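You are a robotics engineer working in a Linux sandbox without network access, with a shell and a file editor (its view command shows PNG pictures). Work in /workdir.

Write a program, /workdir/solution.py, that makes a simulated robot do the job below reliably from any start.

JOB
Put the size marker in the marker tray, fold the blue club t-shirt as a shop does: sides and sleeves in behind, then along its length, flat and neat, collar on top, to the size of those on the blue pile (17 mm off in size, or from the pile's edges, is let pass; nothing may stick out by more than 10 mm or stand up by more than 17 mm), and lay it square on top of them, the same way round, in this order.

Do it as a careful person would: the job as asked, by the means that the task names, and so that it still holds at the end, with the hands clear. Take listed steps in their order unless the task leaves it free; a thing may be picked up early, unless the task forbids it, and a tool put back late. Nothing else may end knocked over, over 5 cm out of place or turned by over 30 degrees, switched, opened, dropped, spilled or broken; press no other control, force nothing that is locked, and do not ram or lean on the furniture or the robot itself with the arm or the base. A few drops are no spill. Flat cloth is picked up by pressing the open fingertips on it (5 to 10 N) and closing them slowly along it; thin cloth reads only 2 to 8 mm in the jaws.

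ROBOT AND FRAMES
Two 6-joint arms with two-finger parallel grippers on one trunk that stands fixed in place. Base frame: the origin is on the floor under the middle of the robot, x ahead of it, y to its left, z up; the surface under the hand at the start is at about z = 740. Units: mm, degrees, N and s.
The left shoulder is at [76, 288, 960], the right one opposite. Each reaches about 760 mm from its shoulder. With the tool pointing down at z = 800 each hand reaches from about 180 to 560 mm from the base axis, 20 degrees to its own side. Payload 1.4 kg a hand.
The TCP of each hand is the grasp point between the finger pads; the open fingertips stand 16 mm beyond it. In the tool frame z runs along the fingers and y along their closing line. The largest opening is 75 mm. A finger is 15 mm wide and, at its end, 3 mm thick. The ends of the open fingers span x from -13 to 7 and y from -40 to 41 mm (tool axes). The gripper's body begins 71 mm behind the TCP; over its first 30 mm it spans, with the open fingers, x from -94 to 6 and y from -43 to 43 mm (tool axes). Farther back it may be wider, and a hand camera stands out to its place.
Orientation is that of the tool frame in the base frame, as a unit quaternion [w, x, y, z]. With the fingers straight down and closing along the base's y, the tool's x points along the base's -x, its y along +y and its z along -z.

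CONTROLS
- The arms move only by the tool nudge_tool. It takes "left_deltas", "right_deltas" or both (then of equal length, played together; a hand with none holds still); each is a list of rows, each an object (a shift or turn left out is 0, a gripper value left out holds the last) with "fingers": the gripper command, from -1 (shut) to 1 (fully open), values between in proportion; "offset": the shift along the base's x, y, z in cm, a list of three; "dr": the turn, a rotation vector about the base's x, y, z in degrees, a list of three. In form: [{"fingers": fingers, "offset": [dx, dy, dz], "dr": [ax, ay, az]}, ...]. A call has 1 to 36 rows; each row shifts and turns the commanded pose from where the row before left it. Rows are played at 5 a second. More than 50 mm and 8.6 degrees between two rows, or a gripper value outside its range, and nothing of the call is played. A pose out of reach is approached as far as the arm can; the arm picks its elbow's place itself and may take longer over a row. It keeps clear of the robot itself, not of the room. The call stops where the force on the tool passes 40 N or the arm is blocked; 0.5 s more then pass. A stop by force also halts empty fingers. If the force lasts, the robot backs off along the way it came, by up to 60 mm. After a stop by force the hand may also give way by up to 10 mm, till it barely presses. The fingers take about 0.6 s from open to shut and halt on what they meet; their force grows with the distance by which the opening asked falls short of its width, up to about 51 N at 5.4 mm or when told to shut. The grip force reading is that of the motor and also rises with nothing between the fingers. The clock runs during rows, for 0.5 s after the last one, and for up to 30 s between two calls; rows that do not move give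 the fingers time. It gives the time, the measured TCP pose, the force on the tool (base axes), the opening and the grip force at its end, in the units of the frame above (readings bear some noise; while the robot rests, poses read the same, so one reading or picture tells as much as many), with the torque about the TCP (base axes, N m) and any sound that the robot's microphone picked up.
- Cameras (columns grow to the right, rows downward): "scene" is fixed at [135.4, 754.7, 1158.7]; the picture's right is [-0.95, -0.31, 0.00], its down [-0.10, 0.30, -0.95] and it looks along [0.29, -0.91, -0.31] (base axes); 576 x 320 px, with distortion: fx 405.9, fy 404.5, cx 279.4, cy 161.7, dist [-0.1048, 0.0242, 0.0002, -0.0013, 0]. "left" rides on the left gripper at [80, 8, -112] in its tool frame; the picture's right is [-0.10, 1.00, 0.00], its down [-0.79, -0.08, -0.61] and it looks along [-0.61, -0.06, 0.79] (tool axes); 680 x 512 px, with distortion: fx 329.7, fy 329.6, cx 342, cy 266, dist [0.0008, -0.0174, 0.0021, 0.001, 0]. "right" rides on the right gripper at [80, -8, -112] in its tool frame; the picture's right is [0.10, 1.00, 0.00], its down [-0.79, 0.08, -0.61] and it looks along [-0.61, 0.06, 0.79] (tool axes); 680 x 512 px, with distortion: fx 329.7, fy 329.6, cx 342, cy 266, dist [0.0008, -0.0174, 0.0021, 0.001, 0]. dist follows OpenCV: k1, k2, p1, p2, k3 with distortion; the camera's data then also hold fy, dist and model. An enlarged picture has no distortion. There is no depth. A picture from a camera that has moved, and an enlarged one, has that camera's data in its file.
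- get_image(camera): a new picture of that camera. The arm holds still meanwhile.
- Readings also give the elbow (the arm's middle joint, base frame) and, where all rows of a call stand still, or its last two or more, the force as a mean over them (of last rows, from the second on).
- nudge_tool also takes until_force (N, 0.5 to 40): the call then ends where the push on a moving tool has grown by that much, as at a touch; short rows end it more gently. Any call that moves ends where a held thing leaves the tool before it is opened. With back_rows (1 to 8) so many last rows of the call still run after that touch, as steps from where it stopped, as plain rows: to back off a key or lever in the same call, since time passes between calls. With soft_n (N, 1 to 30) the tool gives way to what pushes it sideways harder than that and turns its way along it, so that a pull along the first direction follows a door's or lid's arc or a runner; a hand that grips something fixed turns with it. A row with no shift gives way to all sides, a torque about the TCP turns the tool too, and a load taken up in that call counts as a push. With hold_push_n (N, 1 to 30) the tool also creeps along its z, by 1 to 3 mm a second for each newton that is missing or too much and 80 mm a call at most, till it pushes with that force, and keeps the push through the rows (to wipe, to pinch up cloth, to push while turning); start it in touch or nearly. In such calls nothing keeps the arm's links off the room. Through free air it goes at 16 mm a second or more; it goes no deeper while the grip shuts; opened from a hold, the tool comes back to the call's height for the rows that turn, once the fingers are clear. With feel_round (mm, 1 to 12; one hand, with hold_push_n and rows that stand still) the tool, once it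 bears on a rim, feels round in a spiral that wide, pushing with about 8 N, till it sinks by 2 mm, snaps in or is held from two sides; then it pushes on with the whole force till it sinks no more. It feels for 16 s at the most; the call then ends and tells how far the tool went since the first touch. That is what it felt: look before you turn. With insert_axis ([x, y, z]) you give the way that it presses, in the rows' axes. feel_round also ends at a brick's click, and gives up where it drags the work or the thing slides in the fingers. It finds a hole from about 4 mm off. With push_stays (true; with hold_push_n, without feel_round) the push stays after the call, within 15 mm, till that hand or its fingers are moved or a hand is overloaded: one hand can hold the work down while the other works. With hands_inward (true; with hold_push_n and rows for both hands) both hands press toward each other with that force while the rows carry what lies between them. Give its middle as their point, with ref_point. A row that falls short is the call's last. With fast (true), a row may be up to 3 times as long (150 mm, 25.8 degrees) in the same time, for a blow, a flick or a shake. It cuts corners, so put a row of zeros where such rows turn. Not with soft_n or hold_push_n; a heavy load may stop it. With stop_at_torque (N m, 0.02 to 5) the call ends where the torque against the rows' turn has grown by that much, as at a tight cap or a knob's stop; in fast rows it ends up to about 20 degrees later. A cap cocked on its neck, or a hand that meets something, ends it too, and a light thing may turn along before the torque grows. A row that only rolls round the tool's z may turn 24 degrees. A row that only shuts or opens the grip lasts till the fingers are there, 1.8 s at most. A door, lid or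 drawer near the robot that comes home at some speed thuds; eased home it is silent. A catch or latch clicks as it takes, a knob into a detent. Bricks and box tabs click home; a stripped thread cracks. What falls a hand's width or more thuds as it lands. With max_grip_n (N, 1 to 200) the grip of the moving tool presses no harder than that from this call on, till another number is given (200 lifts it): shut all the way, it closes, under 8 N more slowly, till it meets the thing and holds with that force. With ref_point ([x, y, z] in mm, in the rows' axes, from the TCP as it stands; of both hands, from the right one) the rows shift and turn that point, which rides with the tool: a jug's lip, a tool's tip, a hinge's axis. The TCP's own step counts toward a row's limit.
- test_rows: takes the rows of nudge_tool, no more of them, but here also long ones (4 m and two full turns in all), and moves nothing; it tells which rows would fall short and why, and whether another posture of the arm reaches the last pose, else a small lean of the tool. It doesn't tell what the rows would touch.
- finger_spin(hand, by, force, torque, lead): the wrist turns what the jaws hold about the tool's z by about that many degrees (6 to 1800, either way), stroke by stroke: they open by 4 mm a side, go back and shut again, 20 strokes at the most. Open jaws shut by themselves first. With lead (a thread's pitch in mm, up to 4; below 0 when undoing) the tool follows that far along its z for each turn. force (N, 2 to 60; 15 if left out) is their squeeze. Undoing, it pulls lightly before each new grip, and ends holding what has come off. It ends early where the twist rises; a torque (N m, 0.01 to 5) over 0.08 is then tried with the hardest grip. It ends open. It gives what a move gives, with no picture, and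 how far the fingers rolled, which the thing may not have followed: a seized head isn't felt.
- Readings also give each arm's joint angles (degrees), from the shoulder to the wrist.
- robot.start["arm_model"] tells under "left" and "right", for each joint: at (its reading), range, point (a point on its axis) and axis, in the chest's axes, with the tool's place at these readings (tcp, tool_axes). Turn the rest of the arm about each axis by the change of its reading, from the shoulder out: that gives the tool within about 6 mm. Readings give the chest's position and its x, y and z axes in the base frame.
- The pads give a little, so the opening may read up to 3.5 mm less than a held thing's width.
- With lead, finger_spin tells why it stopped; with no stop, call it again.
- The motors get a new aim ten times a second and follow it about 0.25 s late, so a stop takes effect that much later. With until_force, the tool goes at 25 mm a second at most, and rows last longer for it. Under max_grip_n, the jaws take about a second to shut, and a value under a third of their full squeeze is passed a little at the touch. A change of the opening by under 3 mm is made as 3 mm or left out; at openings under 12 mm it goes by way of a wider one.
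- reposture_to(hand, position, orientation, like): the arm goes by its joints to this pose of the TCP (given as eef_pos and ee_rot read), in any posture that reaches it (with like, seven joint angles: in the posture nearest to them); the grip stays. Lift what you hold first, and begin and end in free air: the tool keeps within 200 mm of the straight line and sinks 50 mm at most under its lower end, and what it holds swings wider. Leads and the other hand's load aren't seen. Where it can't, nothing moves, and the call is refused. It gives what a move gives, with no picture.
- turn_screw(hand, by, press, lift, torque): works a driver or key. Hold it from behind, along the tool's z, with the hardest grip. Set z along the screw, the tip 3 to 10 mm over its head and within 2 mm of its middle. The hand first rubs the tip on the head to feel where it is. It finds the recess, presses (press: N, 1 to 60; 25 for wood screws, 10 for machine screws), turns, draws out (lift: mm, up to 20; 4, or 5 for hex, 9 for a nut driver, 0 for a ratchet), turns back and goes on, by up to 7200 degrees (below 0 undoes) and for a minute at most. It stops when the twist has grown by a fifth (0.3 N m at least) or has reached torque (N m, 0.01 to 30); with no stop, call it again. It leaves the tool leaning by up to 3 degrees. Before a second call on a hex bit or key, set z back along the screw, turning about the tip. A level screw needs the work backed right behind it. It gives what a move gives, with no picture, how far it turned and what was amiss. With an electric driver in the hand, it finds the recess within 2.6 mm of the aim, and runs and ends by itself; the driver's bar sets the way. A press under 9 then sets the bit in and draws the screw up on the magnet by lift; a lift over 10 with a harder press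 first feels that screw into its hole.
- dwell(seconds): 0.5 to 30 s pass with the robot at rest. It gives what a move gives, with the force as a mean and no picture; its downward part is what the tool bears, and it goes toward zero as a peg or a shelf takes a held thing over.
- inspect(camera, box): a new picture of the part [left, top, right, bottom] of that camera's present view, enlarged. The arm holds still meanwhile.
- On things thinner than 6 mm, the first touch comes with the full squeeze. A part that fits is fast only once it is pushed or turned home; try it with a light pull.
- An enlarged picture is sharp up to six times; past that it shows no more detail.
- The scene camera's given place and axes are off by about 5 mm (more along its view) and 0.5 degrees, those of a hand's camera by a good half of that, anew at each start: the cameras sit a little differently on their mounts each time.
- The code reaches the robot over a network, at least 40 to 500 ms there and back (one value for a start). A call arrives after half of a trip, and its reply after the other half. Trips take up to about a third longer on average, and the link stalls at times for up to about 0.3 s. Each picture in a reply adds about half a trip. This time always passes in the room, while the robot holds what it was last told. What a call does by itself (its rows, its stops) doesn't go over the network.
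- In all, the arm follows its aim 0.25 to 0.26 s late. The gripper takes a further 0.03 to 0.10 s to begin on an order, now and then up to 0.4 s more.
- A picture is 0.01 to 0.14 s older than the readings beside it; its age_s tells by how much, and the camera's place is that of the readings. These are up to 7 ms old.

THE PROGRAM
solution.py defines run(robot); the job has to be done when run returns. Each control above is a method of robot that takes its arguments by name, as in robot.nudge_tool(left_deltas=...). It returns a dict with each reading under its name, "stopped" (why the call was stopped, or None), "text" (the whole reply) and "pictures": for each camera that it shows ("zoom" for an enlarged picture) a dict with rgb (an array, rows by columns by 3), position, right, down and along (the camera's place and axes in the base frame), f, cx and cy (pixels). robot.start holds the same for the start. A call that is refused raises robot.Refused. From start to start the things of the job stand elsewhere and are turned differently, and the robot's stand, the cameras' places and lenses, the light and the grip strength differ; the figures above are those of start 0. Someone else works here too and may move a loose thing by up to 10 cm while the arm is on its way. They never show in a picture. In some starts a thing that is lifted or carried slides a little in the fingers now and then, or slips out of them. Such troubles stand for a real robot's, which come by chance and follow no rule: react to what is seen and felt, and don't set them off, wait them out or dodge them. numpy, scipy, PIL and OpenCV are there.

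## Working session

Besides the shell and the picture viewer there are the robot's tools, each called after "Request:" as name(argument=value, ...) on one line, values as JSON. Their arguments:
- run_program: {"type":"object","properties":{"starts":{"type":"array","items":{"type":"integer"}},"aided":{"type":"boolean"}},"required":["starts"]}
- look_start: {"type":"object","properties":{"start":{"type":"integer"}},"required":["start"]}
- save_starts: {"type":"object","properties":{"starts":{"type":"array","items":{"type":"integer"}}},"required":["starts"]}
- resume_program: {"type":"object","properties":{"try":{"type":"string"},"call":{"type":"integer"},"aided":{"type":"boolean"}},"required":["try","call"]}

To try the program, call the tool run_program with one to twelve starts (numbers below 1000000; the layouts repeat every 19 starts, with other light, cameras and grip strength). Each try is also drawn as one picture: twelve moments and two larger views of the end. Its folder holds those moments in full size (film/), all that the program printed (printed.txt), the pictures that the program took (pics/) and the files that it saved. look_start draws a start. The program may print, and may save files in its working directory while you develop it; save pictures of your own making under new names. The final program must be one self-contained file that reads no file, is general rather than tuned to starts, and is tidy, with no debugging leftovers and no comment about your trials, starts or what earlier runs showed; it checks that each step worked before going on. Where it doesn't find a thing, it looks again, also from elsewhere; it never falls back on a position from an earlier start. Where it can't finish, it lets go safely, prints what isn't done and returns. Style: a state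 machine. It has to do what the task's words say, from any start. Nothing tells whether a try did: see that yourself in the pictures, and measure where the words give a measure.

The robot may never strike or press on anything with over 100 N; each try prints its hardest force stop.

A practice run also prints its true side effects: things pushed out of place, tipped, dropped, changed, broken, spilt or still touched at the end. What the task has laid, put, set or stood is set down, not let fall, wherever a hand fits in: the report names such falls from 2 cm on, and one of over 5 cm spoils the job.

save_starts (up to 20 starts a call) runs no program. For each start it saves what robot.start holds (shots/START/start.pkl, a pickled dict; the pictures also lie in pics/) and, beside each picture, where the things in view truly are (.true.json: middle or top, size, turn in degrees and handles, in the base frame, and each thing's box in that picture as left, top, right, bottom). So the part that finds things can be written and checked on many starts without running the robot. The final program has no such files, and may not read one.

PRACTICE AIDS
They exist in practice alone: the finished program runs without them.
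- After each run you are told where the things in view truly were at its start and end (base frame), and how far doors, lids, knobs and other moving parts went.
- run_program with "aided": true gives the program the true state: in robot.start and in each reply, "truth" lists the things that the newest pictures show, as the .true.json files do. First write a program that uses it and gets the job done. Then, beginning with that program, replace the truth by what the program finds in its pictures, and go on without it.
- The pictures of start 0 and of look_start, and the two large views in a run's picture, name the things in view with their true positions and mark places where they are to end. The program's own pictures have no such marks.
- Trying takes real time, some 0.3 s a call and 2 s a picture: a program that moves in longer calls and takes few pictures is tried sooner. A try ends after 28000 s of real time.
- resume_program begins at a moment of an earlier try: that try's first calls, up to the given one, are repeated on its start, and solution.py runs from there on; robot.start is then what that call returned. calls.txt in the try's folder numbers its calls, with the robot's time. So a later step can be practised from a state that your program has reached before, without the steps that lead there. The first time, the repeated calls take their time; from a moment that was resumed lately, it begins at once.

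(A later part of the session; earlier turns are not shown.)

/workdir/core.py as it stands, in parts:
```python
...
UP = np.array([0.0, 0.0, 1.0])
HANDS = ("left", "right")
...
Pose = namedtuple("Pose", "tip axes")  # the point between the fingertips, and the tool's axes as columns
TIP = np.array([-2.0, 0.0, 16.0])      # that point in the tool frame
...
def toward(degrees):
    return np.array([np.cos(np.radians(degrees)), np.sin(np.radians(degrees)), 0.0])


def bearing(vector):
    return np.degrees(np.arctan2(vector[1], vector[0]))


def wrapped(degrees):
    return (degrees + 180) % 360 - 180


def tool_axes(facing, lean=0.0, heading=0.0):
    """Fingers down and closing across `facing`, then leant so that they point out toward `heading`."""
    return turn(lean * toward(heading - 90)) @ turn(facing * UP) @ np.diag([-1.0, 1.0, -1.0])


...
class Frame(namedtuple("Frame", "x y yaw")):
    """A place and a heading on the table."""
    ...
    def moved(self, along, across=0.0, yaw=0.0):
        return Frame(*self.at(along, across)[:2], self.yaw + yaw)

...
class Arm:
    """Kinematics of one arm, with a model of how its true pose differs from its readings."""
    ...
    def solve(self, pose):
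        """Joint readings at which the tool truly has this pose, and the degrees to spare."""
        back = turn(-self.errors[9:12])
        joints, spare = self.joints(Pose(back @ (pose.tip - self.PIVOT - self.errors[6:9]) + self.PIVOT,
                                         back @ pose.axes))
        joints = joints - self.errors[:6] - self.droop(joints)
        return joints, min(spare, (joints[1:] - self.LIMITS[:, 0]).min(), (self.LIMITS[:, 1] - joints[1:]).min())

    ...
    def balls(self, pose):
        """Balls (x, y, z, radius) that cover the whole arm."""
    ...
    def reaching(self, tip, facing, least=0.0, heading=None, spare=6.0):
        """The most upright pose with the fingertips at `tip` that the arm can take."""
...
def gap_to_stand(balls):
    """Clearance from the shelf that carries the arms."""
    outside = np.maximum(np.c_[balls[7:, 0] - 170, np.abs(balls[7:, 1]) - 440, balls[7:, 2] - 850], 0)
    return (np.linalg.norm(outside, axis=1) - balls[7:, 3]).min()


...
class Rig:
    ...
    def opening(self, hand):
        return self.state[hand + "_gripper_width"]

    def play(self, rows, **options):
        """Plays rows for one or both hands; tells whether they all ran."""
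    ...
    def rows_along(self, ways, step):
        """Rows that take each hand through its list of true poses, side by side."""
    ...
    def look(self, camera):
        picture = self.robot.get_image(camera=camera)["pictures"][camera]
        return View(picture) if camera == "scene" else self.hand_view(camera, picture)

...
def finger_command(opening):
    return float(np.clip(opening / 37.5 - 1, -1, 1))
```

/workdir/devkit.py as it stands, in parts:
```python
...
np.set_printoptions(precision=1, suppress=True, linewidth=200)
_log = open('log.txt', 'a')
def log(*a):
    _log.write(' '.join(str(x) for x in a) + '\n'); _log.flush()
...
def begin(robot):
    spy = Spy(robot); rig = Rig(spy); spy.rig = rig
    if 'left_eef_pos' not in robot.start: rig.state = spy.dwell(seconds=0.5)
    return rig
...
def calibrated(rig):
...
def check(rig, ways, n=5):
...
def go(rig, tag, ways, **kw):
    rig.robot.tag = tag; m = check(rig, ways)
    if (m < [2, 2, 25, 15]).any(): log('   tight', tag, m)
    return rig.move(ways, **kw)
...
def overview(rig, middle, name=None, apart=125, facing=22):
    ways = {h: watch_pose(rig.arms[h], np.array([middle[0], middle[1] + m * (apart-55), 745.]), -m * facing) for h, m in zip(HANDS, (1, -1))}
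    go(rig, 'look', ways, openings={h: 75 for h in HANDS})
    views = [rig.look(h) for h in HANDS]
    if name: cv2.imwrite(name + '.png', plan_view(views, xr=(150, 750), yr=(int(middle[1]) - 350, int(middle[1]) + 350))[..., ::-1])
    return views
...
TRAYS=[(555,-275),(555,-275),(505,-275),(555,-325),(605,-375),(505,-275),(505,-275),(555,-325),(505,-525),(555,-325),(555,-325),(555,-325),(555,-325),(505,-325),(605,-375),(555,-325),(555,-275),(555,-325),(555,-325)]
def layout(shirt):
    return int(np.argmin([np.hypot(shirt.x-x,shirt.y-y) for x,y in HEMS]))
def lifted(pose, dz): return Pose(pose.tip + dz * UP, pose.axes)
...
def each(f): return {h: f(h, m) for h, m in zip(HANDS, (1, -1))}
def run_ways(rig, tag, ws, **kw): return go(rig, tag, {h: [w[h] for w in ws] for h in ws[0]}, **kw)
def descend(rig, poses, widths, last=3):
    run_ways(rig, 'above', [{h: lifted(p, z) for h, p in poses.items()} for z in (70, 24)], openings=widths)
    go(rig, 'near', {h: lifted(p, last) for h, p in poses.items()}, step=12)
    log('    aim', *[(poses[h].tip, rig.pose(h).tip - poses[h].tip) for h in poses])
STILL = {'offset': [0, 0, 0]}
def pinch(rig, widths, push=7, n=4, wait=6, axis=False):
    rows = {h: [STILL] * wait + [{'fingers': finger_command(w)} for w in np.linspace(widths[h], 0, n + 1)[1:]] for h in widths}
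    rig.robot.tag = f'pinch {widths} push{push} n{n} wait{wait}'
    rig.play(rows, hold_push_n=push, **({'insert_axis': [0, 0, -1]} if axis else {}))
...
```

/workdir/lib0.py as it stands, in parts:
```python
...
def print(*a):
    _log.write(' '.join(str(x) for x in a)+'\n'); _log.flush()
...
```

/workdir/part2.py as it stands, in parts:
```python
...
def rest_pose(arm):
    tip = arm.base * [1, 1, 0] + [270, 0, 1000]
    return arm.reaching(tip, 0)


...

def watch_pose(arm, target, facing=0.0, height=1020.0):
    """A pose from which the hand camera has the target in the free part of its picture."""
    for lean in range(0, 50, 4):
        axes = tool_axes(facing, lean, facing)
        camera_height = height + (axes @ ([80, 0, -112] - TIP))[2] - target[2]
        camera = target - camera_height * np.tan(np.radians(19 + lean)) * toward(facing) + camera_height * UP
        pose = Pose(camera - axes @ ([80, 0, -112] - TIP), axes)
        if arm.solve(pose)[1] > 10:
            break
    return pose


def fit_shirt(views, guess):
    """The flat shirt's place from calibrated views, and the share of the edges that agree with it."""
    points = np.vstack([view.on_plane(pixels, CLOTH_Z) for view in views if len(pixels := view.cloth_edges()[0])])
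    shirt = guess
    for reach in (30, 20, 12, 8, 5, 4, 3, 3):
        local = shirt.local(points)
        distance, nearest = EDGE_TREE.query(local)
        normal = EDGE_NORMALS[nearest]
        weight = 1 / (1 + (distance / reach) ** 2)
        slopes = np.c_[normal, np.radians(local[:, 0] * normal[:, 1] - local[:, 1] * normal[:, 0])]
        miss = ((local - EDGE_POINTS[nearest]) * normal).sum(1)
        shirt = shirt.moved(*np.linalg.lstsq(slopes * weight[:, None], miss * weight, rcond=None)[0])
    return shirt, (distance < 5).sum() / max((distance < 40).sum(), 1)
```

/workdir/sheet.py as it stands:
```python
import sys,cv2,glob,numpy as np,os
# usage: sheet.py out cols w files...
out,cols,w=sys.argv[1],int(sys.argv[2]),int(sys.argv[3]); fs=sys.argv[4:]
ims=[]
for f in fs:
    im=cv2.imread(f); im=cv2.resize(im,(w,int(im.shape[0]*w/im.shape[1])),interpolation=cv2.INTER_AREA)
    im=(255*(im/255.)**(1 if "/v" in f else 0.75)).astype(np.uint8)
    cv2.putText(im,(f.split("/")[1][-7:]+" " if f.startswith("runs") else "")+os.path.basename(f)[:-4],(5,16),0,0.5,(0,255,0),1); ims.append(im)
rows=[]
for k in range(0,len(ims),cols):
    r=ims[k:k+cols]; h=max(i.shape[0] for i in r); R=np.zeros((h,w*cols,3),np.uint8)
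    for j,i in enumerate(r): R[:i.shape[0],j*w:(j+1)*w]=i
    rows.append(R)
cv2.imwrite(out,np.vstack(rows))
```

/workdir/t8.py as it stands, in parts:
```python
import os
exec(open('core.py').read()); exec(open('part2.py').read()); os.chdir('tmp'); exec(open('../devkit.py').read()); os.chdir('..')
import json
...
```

View /workdir/runs/011_start15/film.png

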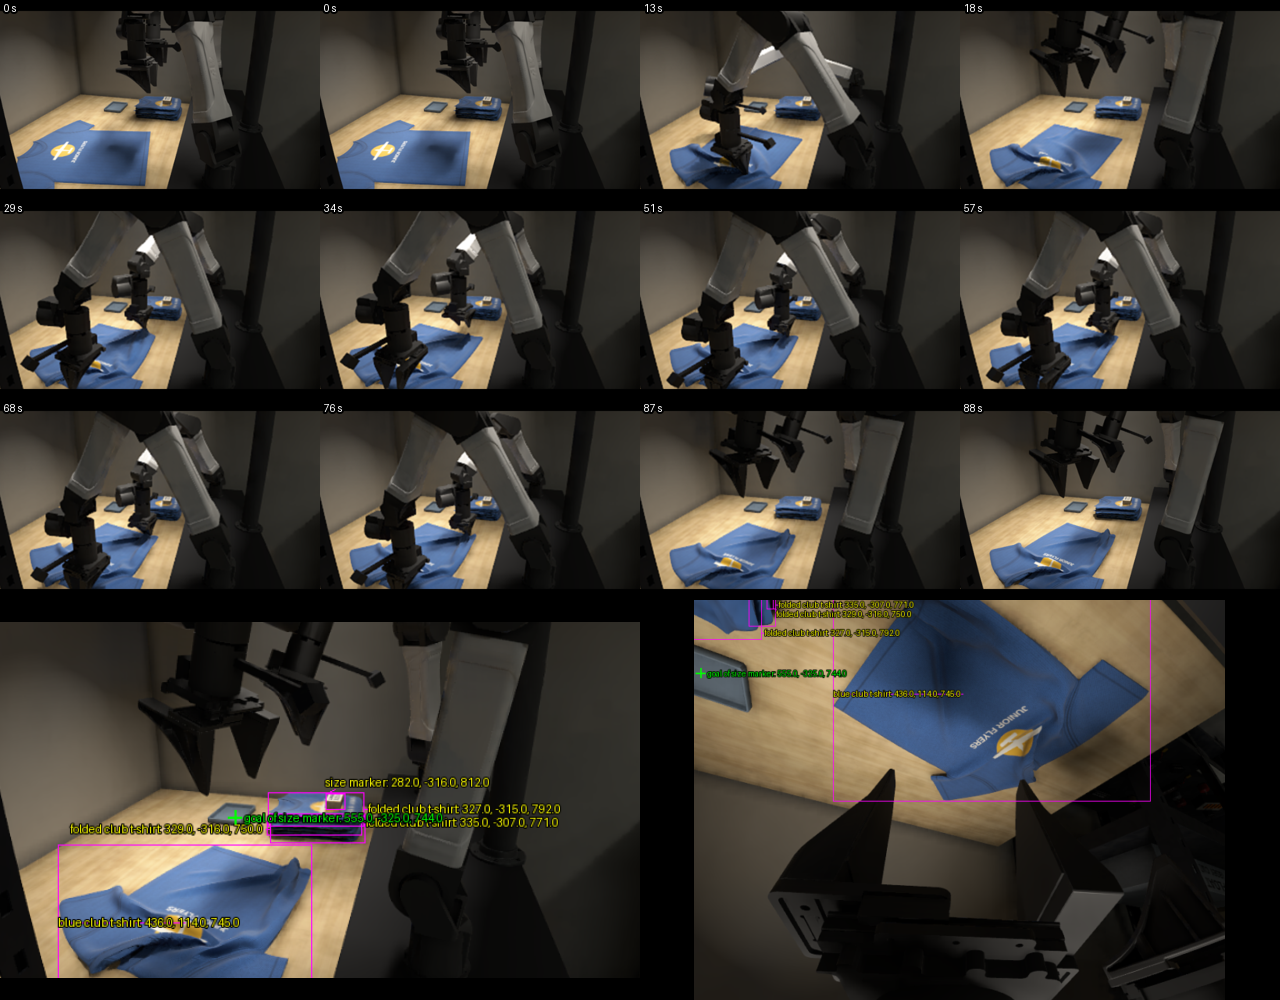

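```bash
cd /workdir
python3 - <<'E'
import re
s=open('part2.py').read()
old=s[s.index("def watch_pose"):s.index("def fit_shirt")]
new='''def watch_pose(arm, target, facing=0.0, height=1020.0):
    """A pose from which the hand camera has the target in the free part of its picture."""
    best = (-np.inf, None)
    for lean in sorted(range(-32, 50, 4), key=abs):
        axes = tool_axes(facing, lean, facing)
        camera_height = height + (axes @ ([80, 0, -112] - TIP))[2] - target[2]
        camera = target - camera_height * np.tan(np.radians(19 + lean)) * toward(facing) + camera_height * UP
        pose = Pose(camera - axes @ ([80, 0, -112] - TIP), axes)
        spare = arm.solve(pose)[1]
        if spare > 10:
            return pose
        best = max(best, (spare, pose), key=lambda item: item[0])
    return best[1]


'''
open('part2.py','w').write(s.replace(old,new))
E
cat >> devkit.py <<'E'
def variant():
    for k in range(100):
        try: os.close(os.open('/workdir/tmp/claim_%d' % k, os.O_CREAT | os.O_EXCL)); log('VARIANT', k); return k
        except FileExistsError: pass
E
cat > mk.sh <<'E'
#!/bin/bash
rm -f tmp/claim_*; cat core.py part2.py devkit.py "$@" > solution.py
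E
cat > ops1.py <<'E'
def slide2(rig, c0, c1, spots, width, facing, push=4, step=12, stretch=0):
    def at(t, z):
        F = Frame(*(np.array(c0) + t * (np.array(c1) - c0))); u = np.subtract(spots['left'], spots['right']); u = u / np.linalg.norm(u) * stretch * t / 2
        out = {}
        for h, m in zip(HANDS, (1, -1)):
            p = F.at(*(spots[h] + m * u), z); f = F.yaw + facing[h]; b = bearing(p - rig.arms[h].base)
            out[h] = rig.arms[h].reaching(p, f, heading=b if width == 0 else f if abs(wrapped(f - b)) < 90 else f + 180, spare=10)
        return out
    descend(rig, at(0, 743), {h: width for h in spots}, last=2)
    rig.robot.tag = 'slide'; ws = [at(t, 743) for t in np.linspace(0, 1, 7)[1:]]; ways = {h: [w[h] for w in ws] for h in spots}; log('   check', check(rig, ways))
    rows = rig.rows_along(ways, step)
    rig.play({h: [STILL] * 5 + rows[h] + [STILL] for h in rows}, hold_push_n=push)
    log('   slid', *[rig.pose(h).tip - ws[-1][h].tip for h in HANDS])
    go(rig, 'up', {h: lifted(rig.pose(h), 40) for h in spots}, step=20)
def line_poses(rig, F, span, z, tilt=0, side=1):
    # F: middle of the fold line; tilt: fingers point inward
    out = {}
    for h, m in zip(HANDS, (1, -1)):
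        f = F.yaw - 180 if h == 'left' else F.yaw; p = F.at(m * span / 2, 0, z)
        for lean in range(tilt * side, 60, 3):
            P = Pose(p, tool_axes(f, lean, F.yaw - 90))
            if rig.arms[h].solve(P)[1] > 6: break
        out[h] = P
    return out
def under(rig, S, side, W=95, w=36, h=185, drag=0, tilt=0, pull=8, SL=412, SH=12, step=18):
    F = S.moved((SL + SH) / 2, side * W); span = SL - SH
    P = line_poses(rig, F, span, 743)
    for k in range(2):
        descend(rig, P, each(lambda h, m: w)); pinch(rig, each(lambda h, m: w), 7, 3, 6)
        if min(rig.opening(h) for h in HANDS) > 1: break
        rig.play(each(lambda h, m: [{'fingers': finger_command(w)}]))
    else: return None
    def at(d, z, t=0, p=pull): return line_poses(rig, F.moved(0, -side * d), span + p, 743 + z, t, side)
    run_ways(rig, 'lift', [at(10, 25), at(70, 85), at(h - 5, h)], step=step + 4); rig.look('scene'); rig.look('left'); rig.look('right')
    run_ways(rig, 'lay', [at(h - 35, h - 20), at(70 - drag * .5, 85, tilt // 2), at(20 - drag * .8, 30, tilt), at(5 - drag, 10, tilt)], step=step); rig.look('scene'); rig.look('left'); rig.look('right')
    rig.robot.tag = 'open'; rig.play(each(lambda h, m: [{'fingers': finger_command(22)}] * 2))
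    run_ways(rig, 'off', [at(-5 - drag - tilt * .4, 30, tilt), at(-10 - drag - tilt * .6, 80, tilt)], step=15)
    return S.moved(0, side * drag)
E
cat > e10.py <<'E'
def run(robot):
    V=variant(); rig=begin(robot); S=calibrated(rig); L=layout(S); edge=TRAYS[L][0]-380; yc=TRAYS[L][1]+440; A=rig.arms
    go(rig,'rest',{h:rest_pose(A[h]) for h in HANDS})
    goal=Frame(edge+270,yc,85).moved(-226)
    a,b,c,d=((90,70),(-90,-70)),((150,100),(-170,-110)),((130,20),(-150,-20)),((130,120),(-160,110))
    sp,w,push,step,st=[(a,40,4,12,0),(a,0,4,12,6),(b,40,4,12,8),(b,0,4,12,8),(c,50,4,12,6),(d,40,4,12,6),(b,40,2,7,8),(a,60,2,7,4)][V%8]
    slide2(rig,S.moved(226),goal.moved(226),{'left':np.array(sp[0]),'right':np.array(sp[1])},w,{'left':-40,'right':-20},push,step,st)
    views=overview(rig,goal.at(226,0),'v1'); S,share=fit_shirt(views,goal); log('found',np.array(S),round(share,2),np.array(S)-goal)
    if share<0.8: return
    drag=S.at(226,95)[0]-280
    S=under(rig,S,1,drag=drag,tilt=30*(V%2))
    if S is None: return
    overview(rig,S.at(226,-60),'v2')
    S=under(rig,S,-1,h=170)
    if S is not None: overview(rig,S.at(226,0),'v3')
E
./mk.sh ops1.py e10.py; cat t8.py; python3 - <<'E'
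exec(open('/workdir/solution.py').read().replace("open('log.txt', 'a')","open('/dev/stdout','a')"))
class R: pass
rig=R(); rig.arms={"left": Arm((60, 300, 960)), "right": Arm((60, -300, 960))}
for x in (260,280,350,450,470,500):
  for z in (743,830,930):
    for tilt in (0,30):
        P=line_poses(rig,Frame(x,100,85),400,z,tilt)
        print(x,z,tilt,[ (round(np.degrees(np.arccos(-P[h].axes[2,2]))),round(rig.arms[h].solve(P[h])[1]),round(gap_to_stand(rig.arms[h].balls(P[h])))) for h in HANDS])
E
```

```text
import os
exec(open('core.py').read()); exec(open('part2.py').read()); os.chdir('tmp'); exec(open('../devkit.py').read()); os.chdir('..')
import json
class R: pass
def shot(i):
    r=R(); r.start=pickle.load(open(f'shots/{i}/start.pkl','rb')); return Rig(r)
def tr(i,name):
    for c in['scene','left','right']:
        for o in json.load(open(f'shots/{i}/pics/000_{c}.true.json'))['things']:
            if o['name']==name: return o
def put(g,ways):
    g.state=dict(g.state)
    for h,w in ways.items():
        p=g.arms[h].reading_for(w[-1] if isinstance(w,list) else w); q=Rotation.from_matrix(p.axes).as_quat()
        g.state[h+'_eef_pos']=p.tip-p.axes@TIP; g.state[h+'_ee_rot']=[q[3],*q[:3]]
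if __name__=='__main__':
  for i in range(19):
    g=shot(i); T=shirt_truth(tr(i,'blue club t-shirt')); m=[]
    for h,o in(HANDS,HANDS[::-1]):
        for w in[{o:rest_pose(g.arms[o])}]+[{h:survey_pose(g.arms[h],T.at(226,0),*l)} for l in SURVEY]:
            m.append(check(g,w)); put(g,w)
    print(i,np.min(m,0),np.argmin(m,0))
260 743 0 [(0, 27, 41), (0, 49, 25)]
260 743 30 [(57, -154, -42), (30, 36, -20)]
260 830 0 [(0, 34, 90), (0, 42, 59)]
260 830 30 [(30, 7, 41), (30, 41, 31)]
260 930 0 [(0, 19, 130), (0, 19, 106)]
260 930 30 [(30, 28, 125), (30, 35, 102)]
280 743 0 [(0, 32, 51), (0, 52, 45)]
280 743 30 [(57, -70, -42), (30, 37, -5)]
280 830 0 [(0, 33, 106), (0, 41, 78)]
280 830 30 [(30, 10, 53), (30, 42, 35)]
280 930 0 [(0, 19, 146), (0, 19, 119)]
280 930 30 [(30, 30, 139), (30, 37, 115)]
350 743 0 [(0, 31, 103), (0, 54, 94)]
350 743 30 [(30, 17, 4), (30, 44, 5)]
350 830 0 [(0, 31, 163), (0, 37, 136)]
350 830 30 [(30, 23, 70), (30, 49, 81)]
350 930 0 [(0, 19, 207), (0, 16, 176)]
350 930 30 [(30, 32, 165), (30, 43, 156)]
450 743 0 [(0, 29, 194), (0, 41, 179)]
450 743 30 [(30, 29, 102), (30, 61, 87)]
450 830 0 [(0, 29, 235), (0, 26, 221)]
450 830 30 [(30, 29, 134), (30, 65, 127)]
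450 930 0 [(0, 12, 290), (3, 9, 267)]
450 930 30 [(30, 29, 206), (30, 45, 205)]
470 743 0 [(0, 29, 213), (0, 37, 197)]
470 743 30 [(30, 29, 121), (30, 65, 105)]
470 830 0 [(0, 29, 251), (0, 23, 237)]
470 830 30 [(30, 29, 150), (30, 65, 141)]
470 930 0 [(0, 9, 281), (6, 10, 264)]
470 930 30 [(30, 29, 218), (30, 45, 214)]
500 743 0 [(0, 28, 242), (0, 31, 209)]
500 743 30 [(30, 28, 151), (30, 66, 133)]
500 830 0 [(0, 25, 260), (0, 16, 225)]
500 830 30 [(30, 28, 176), (30, 64, 164)]
500 930 0 [(3, 9, 271), (9, 10, 252)]
500 930 30 [(30, 28, 238), (30, 44, 231)]
```

```bash
cd /workdir && sed -i 's/tilt=30\*(V%2)/tilt=10*(V%2)/' e10.py && ./mk.sh ops1.py e10.py
```

```text
(no output)
```

Request:
run_program(starts=[15,9,0,17,4,34,28,3], aided=true)

```text
start 15: the program ran to its end; ended at 21 s after 9 calls; force stops 0; side effects: none; picture: runs/012_start15/film.png
truly, at the start (base frame, mm): size marker middle [282.0, -316.0, 812.0], turned -88.0 degrees; tray top [555.0, -325.0, 744.0], turned -90.0 degrees; blue club t-shirt middle [506.0, 99.0, 742.0], its own corners (two of the hem, then the upper outer ends) [[246.0, 216.0, 742.0], [313.0, -110.0, 742.0], [669.0, -125.0, 743.0], [568.0, 369.0, 743.0]], the middle of its top edge [705.0, 140.0, 742.0], 100% lying open; folded club t-shirt middle [327.0, -315.0, 792.0], turned -88.0 degrees; folded club t-shirt middle [335.0, -307.0, 771.0], turned -86.0 degrees; folded club t-shirt middle [329.0, -316.0, 750.0], turned -89.0 degrees; marker tray middle [555.0, -325.0, 748.0], turned -90.0 degrees
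truly, at the end (base frame, mm): size marker middle [282.0, -316.0, 812.0], turned -88.0 degrees; tray top [555.0, -325.0, 744.0], turned -90.0 degrees; blue club t-shirt middle [444.0, 117.0, 742.0], its own corners (two of the hem, then the upper outer ends) [[229.0, -43.0, 742.0], [518.0, -152.0, 742.0], [715.0, 134.0, 742.0], [245.0, 306.0, 742.0]], the middle of its top edge [511.0, 307.0, 742.0], 100% lying open; folded club t-shirt middle [327.0, -315.0, 792.0], turned -88.0 degrees; folded club t-shirt middle [335.0, -307.0, 771.0], turned -86.0 degrees; folded club t-shirt middle [329.0, -316.0, 750.0], turned -89.0 degrees

start 9: the program ran to its end; ended at 18 s after 9 calls; force stops 0; side effects: none; picture: runs/012_start9/film.png
truly, at the start (base frame, mm): size marker middle [297.0, -262.0, 812.0], turned -86.0 degrees; tray top [555.0, -325.0, 744.0], turned -90.0 degrees; blue club t-shirt middle [500.0, 104.0, 742.0], its own corners (two of the hem, then the upper outer ends) [[292.0, 299.0, 742.0], [249.0, -31.0, 742.0], [581.0, -161.0, 743.0], [647.0, 339.0, 743.0]], the middle of its top edge [701.0, 78.0, 742.0], 100% lying open; folded club t-shirt middle [342.0, -259.0, 792.0], turned -85.0 degrees; folded club t-shirt middle [349.0, -250.0, 771.0], turned -84.0 degrees; folded club t-shirt middle [344.0, -258.0, 750.0], turned -87.0 degrees; marker tray middle [555.0, -325.0, 748.0], turned -90.0 degrees
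truly, at the end (base frame, mm): size marker middle [297.0, -262.0, 812.0], turned -86.0 degrees; tray top [555.0, -325.0, 744.0], turned -90.0 degrees; blue club t-shirt middle [461.0, 121.0, 743.0], its own corners (two of the hem, then the upper outer ends) [[253.0, -56.0, 742.0], [570.0, -137.0, 742.0], [718.0, 173.0, 742.0], [272.0, 301.0, 742.0]], the middle of its top edge [491.0, 310.0, 742.0], 97% lying open; folded club t-shirt middle [342.0, -259.0, 792.0], turned -85.0 degrees; folded club t-shirt middle [349.0, -250.0, 771.0], turned -84.0 degrees; folded club t-shirt middle [344.0, -258.0, 750.0], turned -87.0 degrees

start 0: the program ran to its end; ended at 88 s after 42 calls; force stops 0; side effects: none; picture: runs/012_start0/film.png
truly, at the start (base frame, mm): size marker middle [284.0, -279.0, 812.0], turned -88.0 degrees; tray top [555.0, -275.0, 744.0], turned -90.0 degrees; blue club t-shirt middle [505.0, 131.0, 742.0], its own corners (two of the hem, then the upper outer ends) [[273.0, 297.0, 742.0], [274.0, -36.0, 742.0], [621.0, -121.0, 743.0], [619.0, 384.0, 743.0]], the middle of its top edge [708.0, 132.0, 742.0], 100% lying open; folded club t-shirt middle [330.0, -278.0, 792.0], turned -88.0 degrees; folded club t-shirt middle [337.0, -271.0, 771.0], turned -87.0 degrees; folded club t-shirt middle [331.0, -279.0, 750.0], turned -90.0 degrees; marker tray middle [555.0, -275.0, 748.0], turned -90.0 degrees
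truly, at the end (base frame, mm): size marker middle [284.0, -279.0, 812.0], turned -88.0 degrees; tray top [555.0, -275.0, 744.0], turned -90.0 degrees; blue club t-shirt middle [367.0, 170.0, 746.0], its own corners (two of the hem, then the upper outer ends) [[289.0, -50.0, 742.0], [406.0, -59.0, 741.0], [382.0, 299.0, 744.0], [410.0, 264.0, 741.0]], the middle of its top edge [377.0, 369.0, 742.0], 61% lying open; folded club t-shirt middle [330.0, -278.0, 792.0], turned -88.0 degrees; folded club t-shirt middle [337.0, -271.0, 771.0], turned -87.0 degrees; folded club t-shirt middle [331.0, -279.0, 750.0], turned -90.0 degrees

start 17: the program ran to its end; ended at 84 s after 41 calls; force stops 0; side effects: none; picture: runs/012_start17/film.png
truly, at the start (base frame, mm): size marker middle [289.0, -290.0, 812.0], turned -82.0 degrees; tray top [555.0, -325.0, 744.0], turned -90.0 degrees; blue club t-shirt middle [470.0, 109.0, 742.0], its own corners (two of the hem, then the upper outer ends) [[211.0, 228.0, 742.0], [274.0, -98.0, 742.0], [631.0, -117.0, 743.0], [534.0, 378.0, 743.0]], the middle of its top edge [669.0, 148.0, 742.0], 100% lying open; folded club t-shirt middle [334.0, -285.0, 792.0], turned -82.0 degrees; folded club t-shirt middle [340.0, -274.0, 771.0], turned -81.0 degrees; folded club t-shirt middle [336.0, -282.0, 750.0], turned -84.0 degrees; marker tray middle [555.0, -325.0, 748.0], turned -90.0 degrees
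truly, at the end (base frame, mm): size marker middle [289.0, -290.0, 812.0], turned -82.0 degrees; tray top [555.0, -325.0, 744.0], turned -90.0 degrees; blue club t-shirt middle [388.0, 126.0, 746.0], its own corners (two of the hem, then the upper outer ends) [[306.0, -92.0, 742.0], [410.0, -103.0, 742.0], [395.0, 252.0, 745.0], [441.0, 232.0, 741.0]], the middle of its top edge [412.0, 321.0, 742.0], 59% lying open; folded club t-shirt middle [334.0, -285.0, 792.0], turned -82.0 degrees; folded club t-shirt middle [340.0, -274.0, 771.0], turned -81.0 degrees; folded club t-shirt middle [336.0, -282.0, 750.0], turned -84.0 degrees

start 4: the program ran to its end; ended at 78 s after 41 calls; force stops 0; side effects: none; picture: runs/012_start4/film.png
truly, at the start (base frame, mm): size marker middle [328.0, -300.0, 812.0], turned -87.0 degrees; tray top [605.0, -375.0, 744.0], turned -90.0 degrees; blue club t-shirt middle [513.0, 96.0, 742.0], its own corners (two of the hem, then the upper outer ends) [[259.0, 225.0, 742.0], [309.0, -104.0, 742.0], [665.0, -136.0, 743.0], [588.0, 363.0, 743.0]], the middle of its top edge [714.0, 127.0, 742.0], 100% lying open; folded club t-shirt middle [373.0, -299.0, 792.0], turned -87.0 degrees; folded club t-shirt middle [381.0, -291.0, 771.0], turned -86.0 degrees; folded club t-shirt middle [376.0, -300.0, 750.0], turned -89.0 degrees; marker tray middle [605.0, -375.0, 748.0], turned -90.0 degrees
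truly, at the end (base frame, mm): size marker middle [328.0, -300.0, 812.0], turned -87.0 degrees; tray top [605.0, -375.0, 744.0], turned -90.0 degrees; blue club t-shirt middle [371.0, 87.0, 746.0], its own corners (two of the hem, then the upper outer ends) [[282.0, -129.0, 742.0], [402.0, -145.0, 742.0], [382.0, 210.0, 745.0], [420.0, 187.0, 741.0]], the middle of its top edge [400.0, 283.0, 742.0], 61% lying open; folded club t-shirt middle [373.0, -299.0, 792.0], turned -87.0 degrees; folded club t-shirt middle [381.0, -291.0, 771.0], turned -86.0 degrees; folded club t-shirt middle [376.0, -300.0, 750.0], turned -89.0 degrees

start 34: the program ran to its end; ended at 54 s after 35 calls; force stops 0; side effects: none; picture: runs/012_start34/film.png
truly, at the start (base frame, mm): size marker middle [282.0, -316.0, 812.0], turned -88.0 degrees; tray top [555.0, -325.0, 744.0], turned -90.0 degrees; blue club t-shirt middle [506.0, 99.0, 742.0], its own corners (two of the hem, then the upper outer ends) [[246.0, 216.0, 742.0], [313.0, -110.0, 742.0], [669.0, -125.0, 743.0], [568.0, 369.0, 743.0]], the middle of its top edge [705.0, 140.0, 742.0], 100% lying open; folded club t-shirt middle [327.0, -315.0, 792.0], turned -88.0 degrees; folded club t-shirt middle [335.0, -307.0, 771.0], turned -86.0 degrees; folded club t-shirt middle [329.0, -316.0, 750.0], turned -89.0 degrees; marker tray middle [555.0, -325.0, 748.0], turned -90.0 degrees
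truly, at the end (base frame, mm): size marker middle [282.0, -316.0, 812.0], turned -88.0 degrees; tray top [555.0, -325.0, 744.0], turned -90.0 degrees; blue club t-shirt middle [451.0, 118.0, 743.0], its own corners (two of the hem, then the upper outer ends) [[257.0, -76.0, 742.0], [582.0, -124.0, 742.0], [708.0, 156.0, 742.0], [225.0, 277.0, 742.0]], the middle of its top edge [489.0, 307.0, 742.0], 100% lying open; folded club t-shirt middle [327.0, -315.0, 792.0], turned -88.0 degrees; folded club t-shirt middle [335.0, -307.0, 771.0], turned -86.0 degrees; folded club t-shirt middle [329.0, -316.0, 750.0], turned -89.0 degrees

start 28: the program ran to its end; ended at 59 s after 36 calls; force stops 0; side effects: none; picture: runs/012_start28/film.png
truly, at the start (base frame, mm): size marker middle [297.0, -262.0, 812.0], turned -86.0 degrees; tray top [555.0, -325.0, 744.0], turned -90.0 degrees; blue club t-shirt middle [500.0, 104.0, 742.0], its own corners (two of the hem, then the upper outer ends) [[292.0, 299.0, 742.0], [249.0, -31.0, 742.0], [581.0, -161.0, 743.0], [647.0, 339.0, 743.0]], the middle of its top edge [701.0, 78.0, 742.0], 100% lying open; folded club t-shirt middle [342.0, -259.0, 792.0], turned -85.0 degrees; folded club t-shirt middle [349.0, -250.0, 771.0], turned -84.0 degrees; folded club t-shirt middle [344.0, -258.0, 750.0], turned -87.0 degrees; marker tray middle [555.0, -325.0, 748.0], turned -90.0 degrees
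truly, at the end (base frame, mm): size marker middle [297.0, -262.0, 812.0], turned -86.0 degrees; tray top [555.0, -325.0, 744.0], turned -90.0 degrees; blue club t-shirt middle [451.0, 118.0, 742.0], its own corners (two of the hem, then the upper outer ends) [[247.0, -75.0, 742.0], [573.0, -137.0, 742.0], [718.0, 179.0, 742.0], [225.0, 277.0, 742.0]], the middle of its top edge [487.0, 313.0, 742.0], 100% lying open; folded club t-shirt middle [342.0, -259.0, 792.0], turned -85.0 degrees; folded club t-shirt middle [349.0, -250.0, 771.0], turned -84.0 degrees; folded club t-shirt middle [344.0, -258.0, 750.0], turned -87.0 degrees

start 3: the program ran to its end; ended at 58 s after 35 calls; force stops 0; side effects: none; picture: runs/012_start3/film.png
truly, at the start (base frame, mm): size marker middle [292.0, -254.0, 812.0], turned -92.0 degrees; tray top [555.0, -325.0, 744.0], turned -90.0 degrees; blue club t-shirt middle [484.0, 123.0, 742.0], its own corners (two of the hem, then the upper outer ends) [[275.0, 318.0, 742.0], [234.0, -13.0, 742.0], [566.0, -141.0, 743.0], [629.0, 359.0, 743.0]], the middle of its top edge [685.0, 98.0, 742.0], 100% lying open; folded club t-shirt middle [337.0, -256.0, 792.0], turned -92.0 degrees; folded club t-shirt middle [343.0, -252.0, 771.0], turned -90.0 degrees; folded club t-shirt middle [337.0, -260.0, 750.0], turned -93.0 degrees; marker tray middle [555.0, -325.0, 748.0], turned -90.0 degrees
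truly, at the end (base frame, mm): size marker middle [292.0, -254.0, 812.0], turned -92.0 degrees; tray top [555.0, -325.0, 744.0], turned -90.0 degrees; blue club t-shirt middle [437.0, 118.0, 742.0], its own corners (two of the hem, then the upper outer ends) [[246.0, -90.0, 742.0], [576.0, -126.0, 742.0], [700.0, 191.0, 742.0], [203.0, 266.0, 743.0]], the middle of its top edge [463.0, 315.0, 742.0], 100% lying open; folded club t-shirt middle [337.0, -256.0, 792.0], turned -92.0 degrees; folded club t-shirt middle [343.0, -252.0, 771.0], turned -90.0 degrees; folded club t-shirt middle [337.0, -260.0, 750.0], turned -93.0 degrees
```

```bash
cd /workdir; grep -H -E "VARIANT|found|slid " runs/012*/log.txt | cut -c1-150; python3 sheet.py tmp/b.png 4 480 runs/012_start*/v1.png;  python3 sheet.py tmp/a.png 3 620 runs/012_start*/v2.png runs/012_start*/v3.png
```

```text
runs/012_start0/log.txt:VARIANT 6
runs/012_start0/log.txt:   slid [ 7.2 -6.  -3.1] [-3.5  0.6  2.9]
runs/012_start0/log.txt:found [410.7 -72.1  81.4] 0.83 [-14.6 -12.   -3.6]
runs/012_start15/log.txt:VARIANT 5
runs/012_start15/log.txt:   slid [ 6.1 -4.1 -3.4] [ 2.6  3.4 -1.3]
runs/012_start15/log.txt:found [ 381.7 -111.2   72.6] 0.48 [-43.6  -1.  -12.4]
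runs/012_start17/log.txt:VARIANT 0
runs/012_start17/log.txt:   slid [ 4.8 -0.5 -3.2] [-2.7 -2.8  0.6]
runs/012_start17/log.txt:found [ 408.2 -114.7   79.8] 0.83 [-17.1  -4.5  -5.2]
runs/012_start28/log.txt:VARIANT 7
runs/012_start28/log.txt:   slid [ 5.6 -3.  -4.6] [ 0.6  0.9 -1.3]
runs/012_start28/log.txt:found [ 401.2 -114.    78.4] 0.62 [-24.1  -3.8  -6.6]
runs/012_start3/log.txt:VARIANT 3
runs/012_start3/log.txt:   slid [11.1 -4.6 -6.2] [-12.   -6.3  -4.9]
runs/012_start3/log.txt:found [ 409.3 -119.9   80.1] 0.6 [-16.   -9.7  -4.9]
runs/012_start34/log.txt:VARIANT 1
runs/012_start34/log.txt:   slid [ 9.  -3.  -3.8] [ 0.7  2.  -0.6]
runs/012_start34/log.txt:found [ 413.2 -115.    80.3] 0.52 [-12.1  -4.8  -4.7]
runs/012_start4/log.txt:VARIANT 2
runs/012_start4/log.txt:   slid [ 6.4 -3.1 -2.5] [-3.4 -3.2  2.7]
runs/012_start4/log.txt:found [ 437.8 -165.3   78.1] 0.85 [-37.5  -5.2  -6.9]
runs/012_start9/log.txt:VARIANT 4
runs/012_start9/log.txt:   slid [ 9.9 -7.3 -2.9] [-4.7  2.1 -2.6]
runs/012_start9/log.txt:found [ 405.  -117.    78.8] 0.42 [-20.3  -6.9  -6.2]
```

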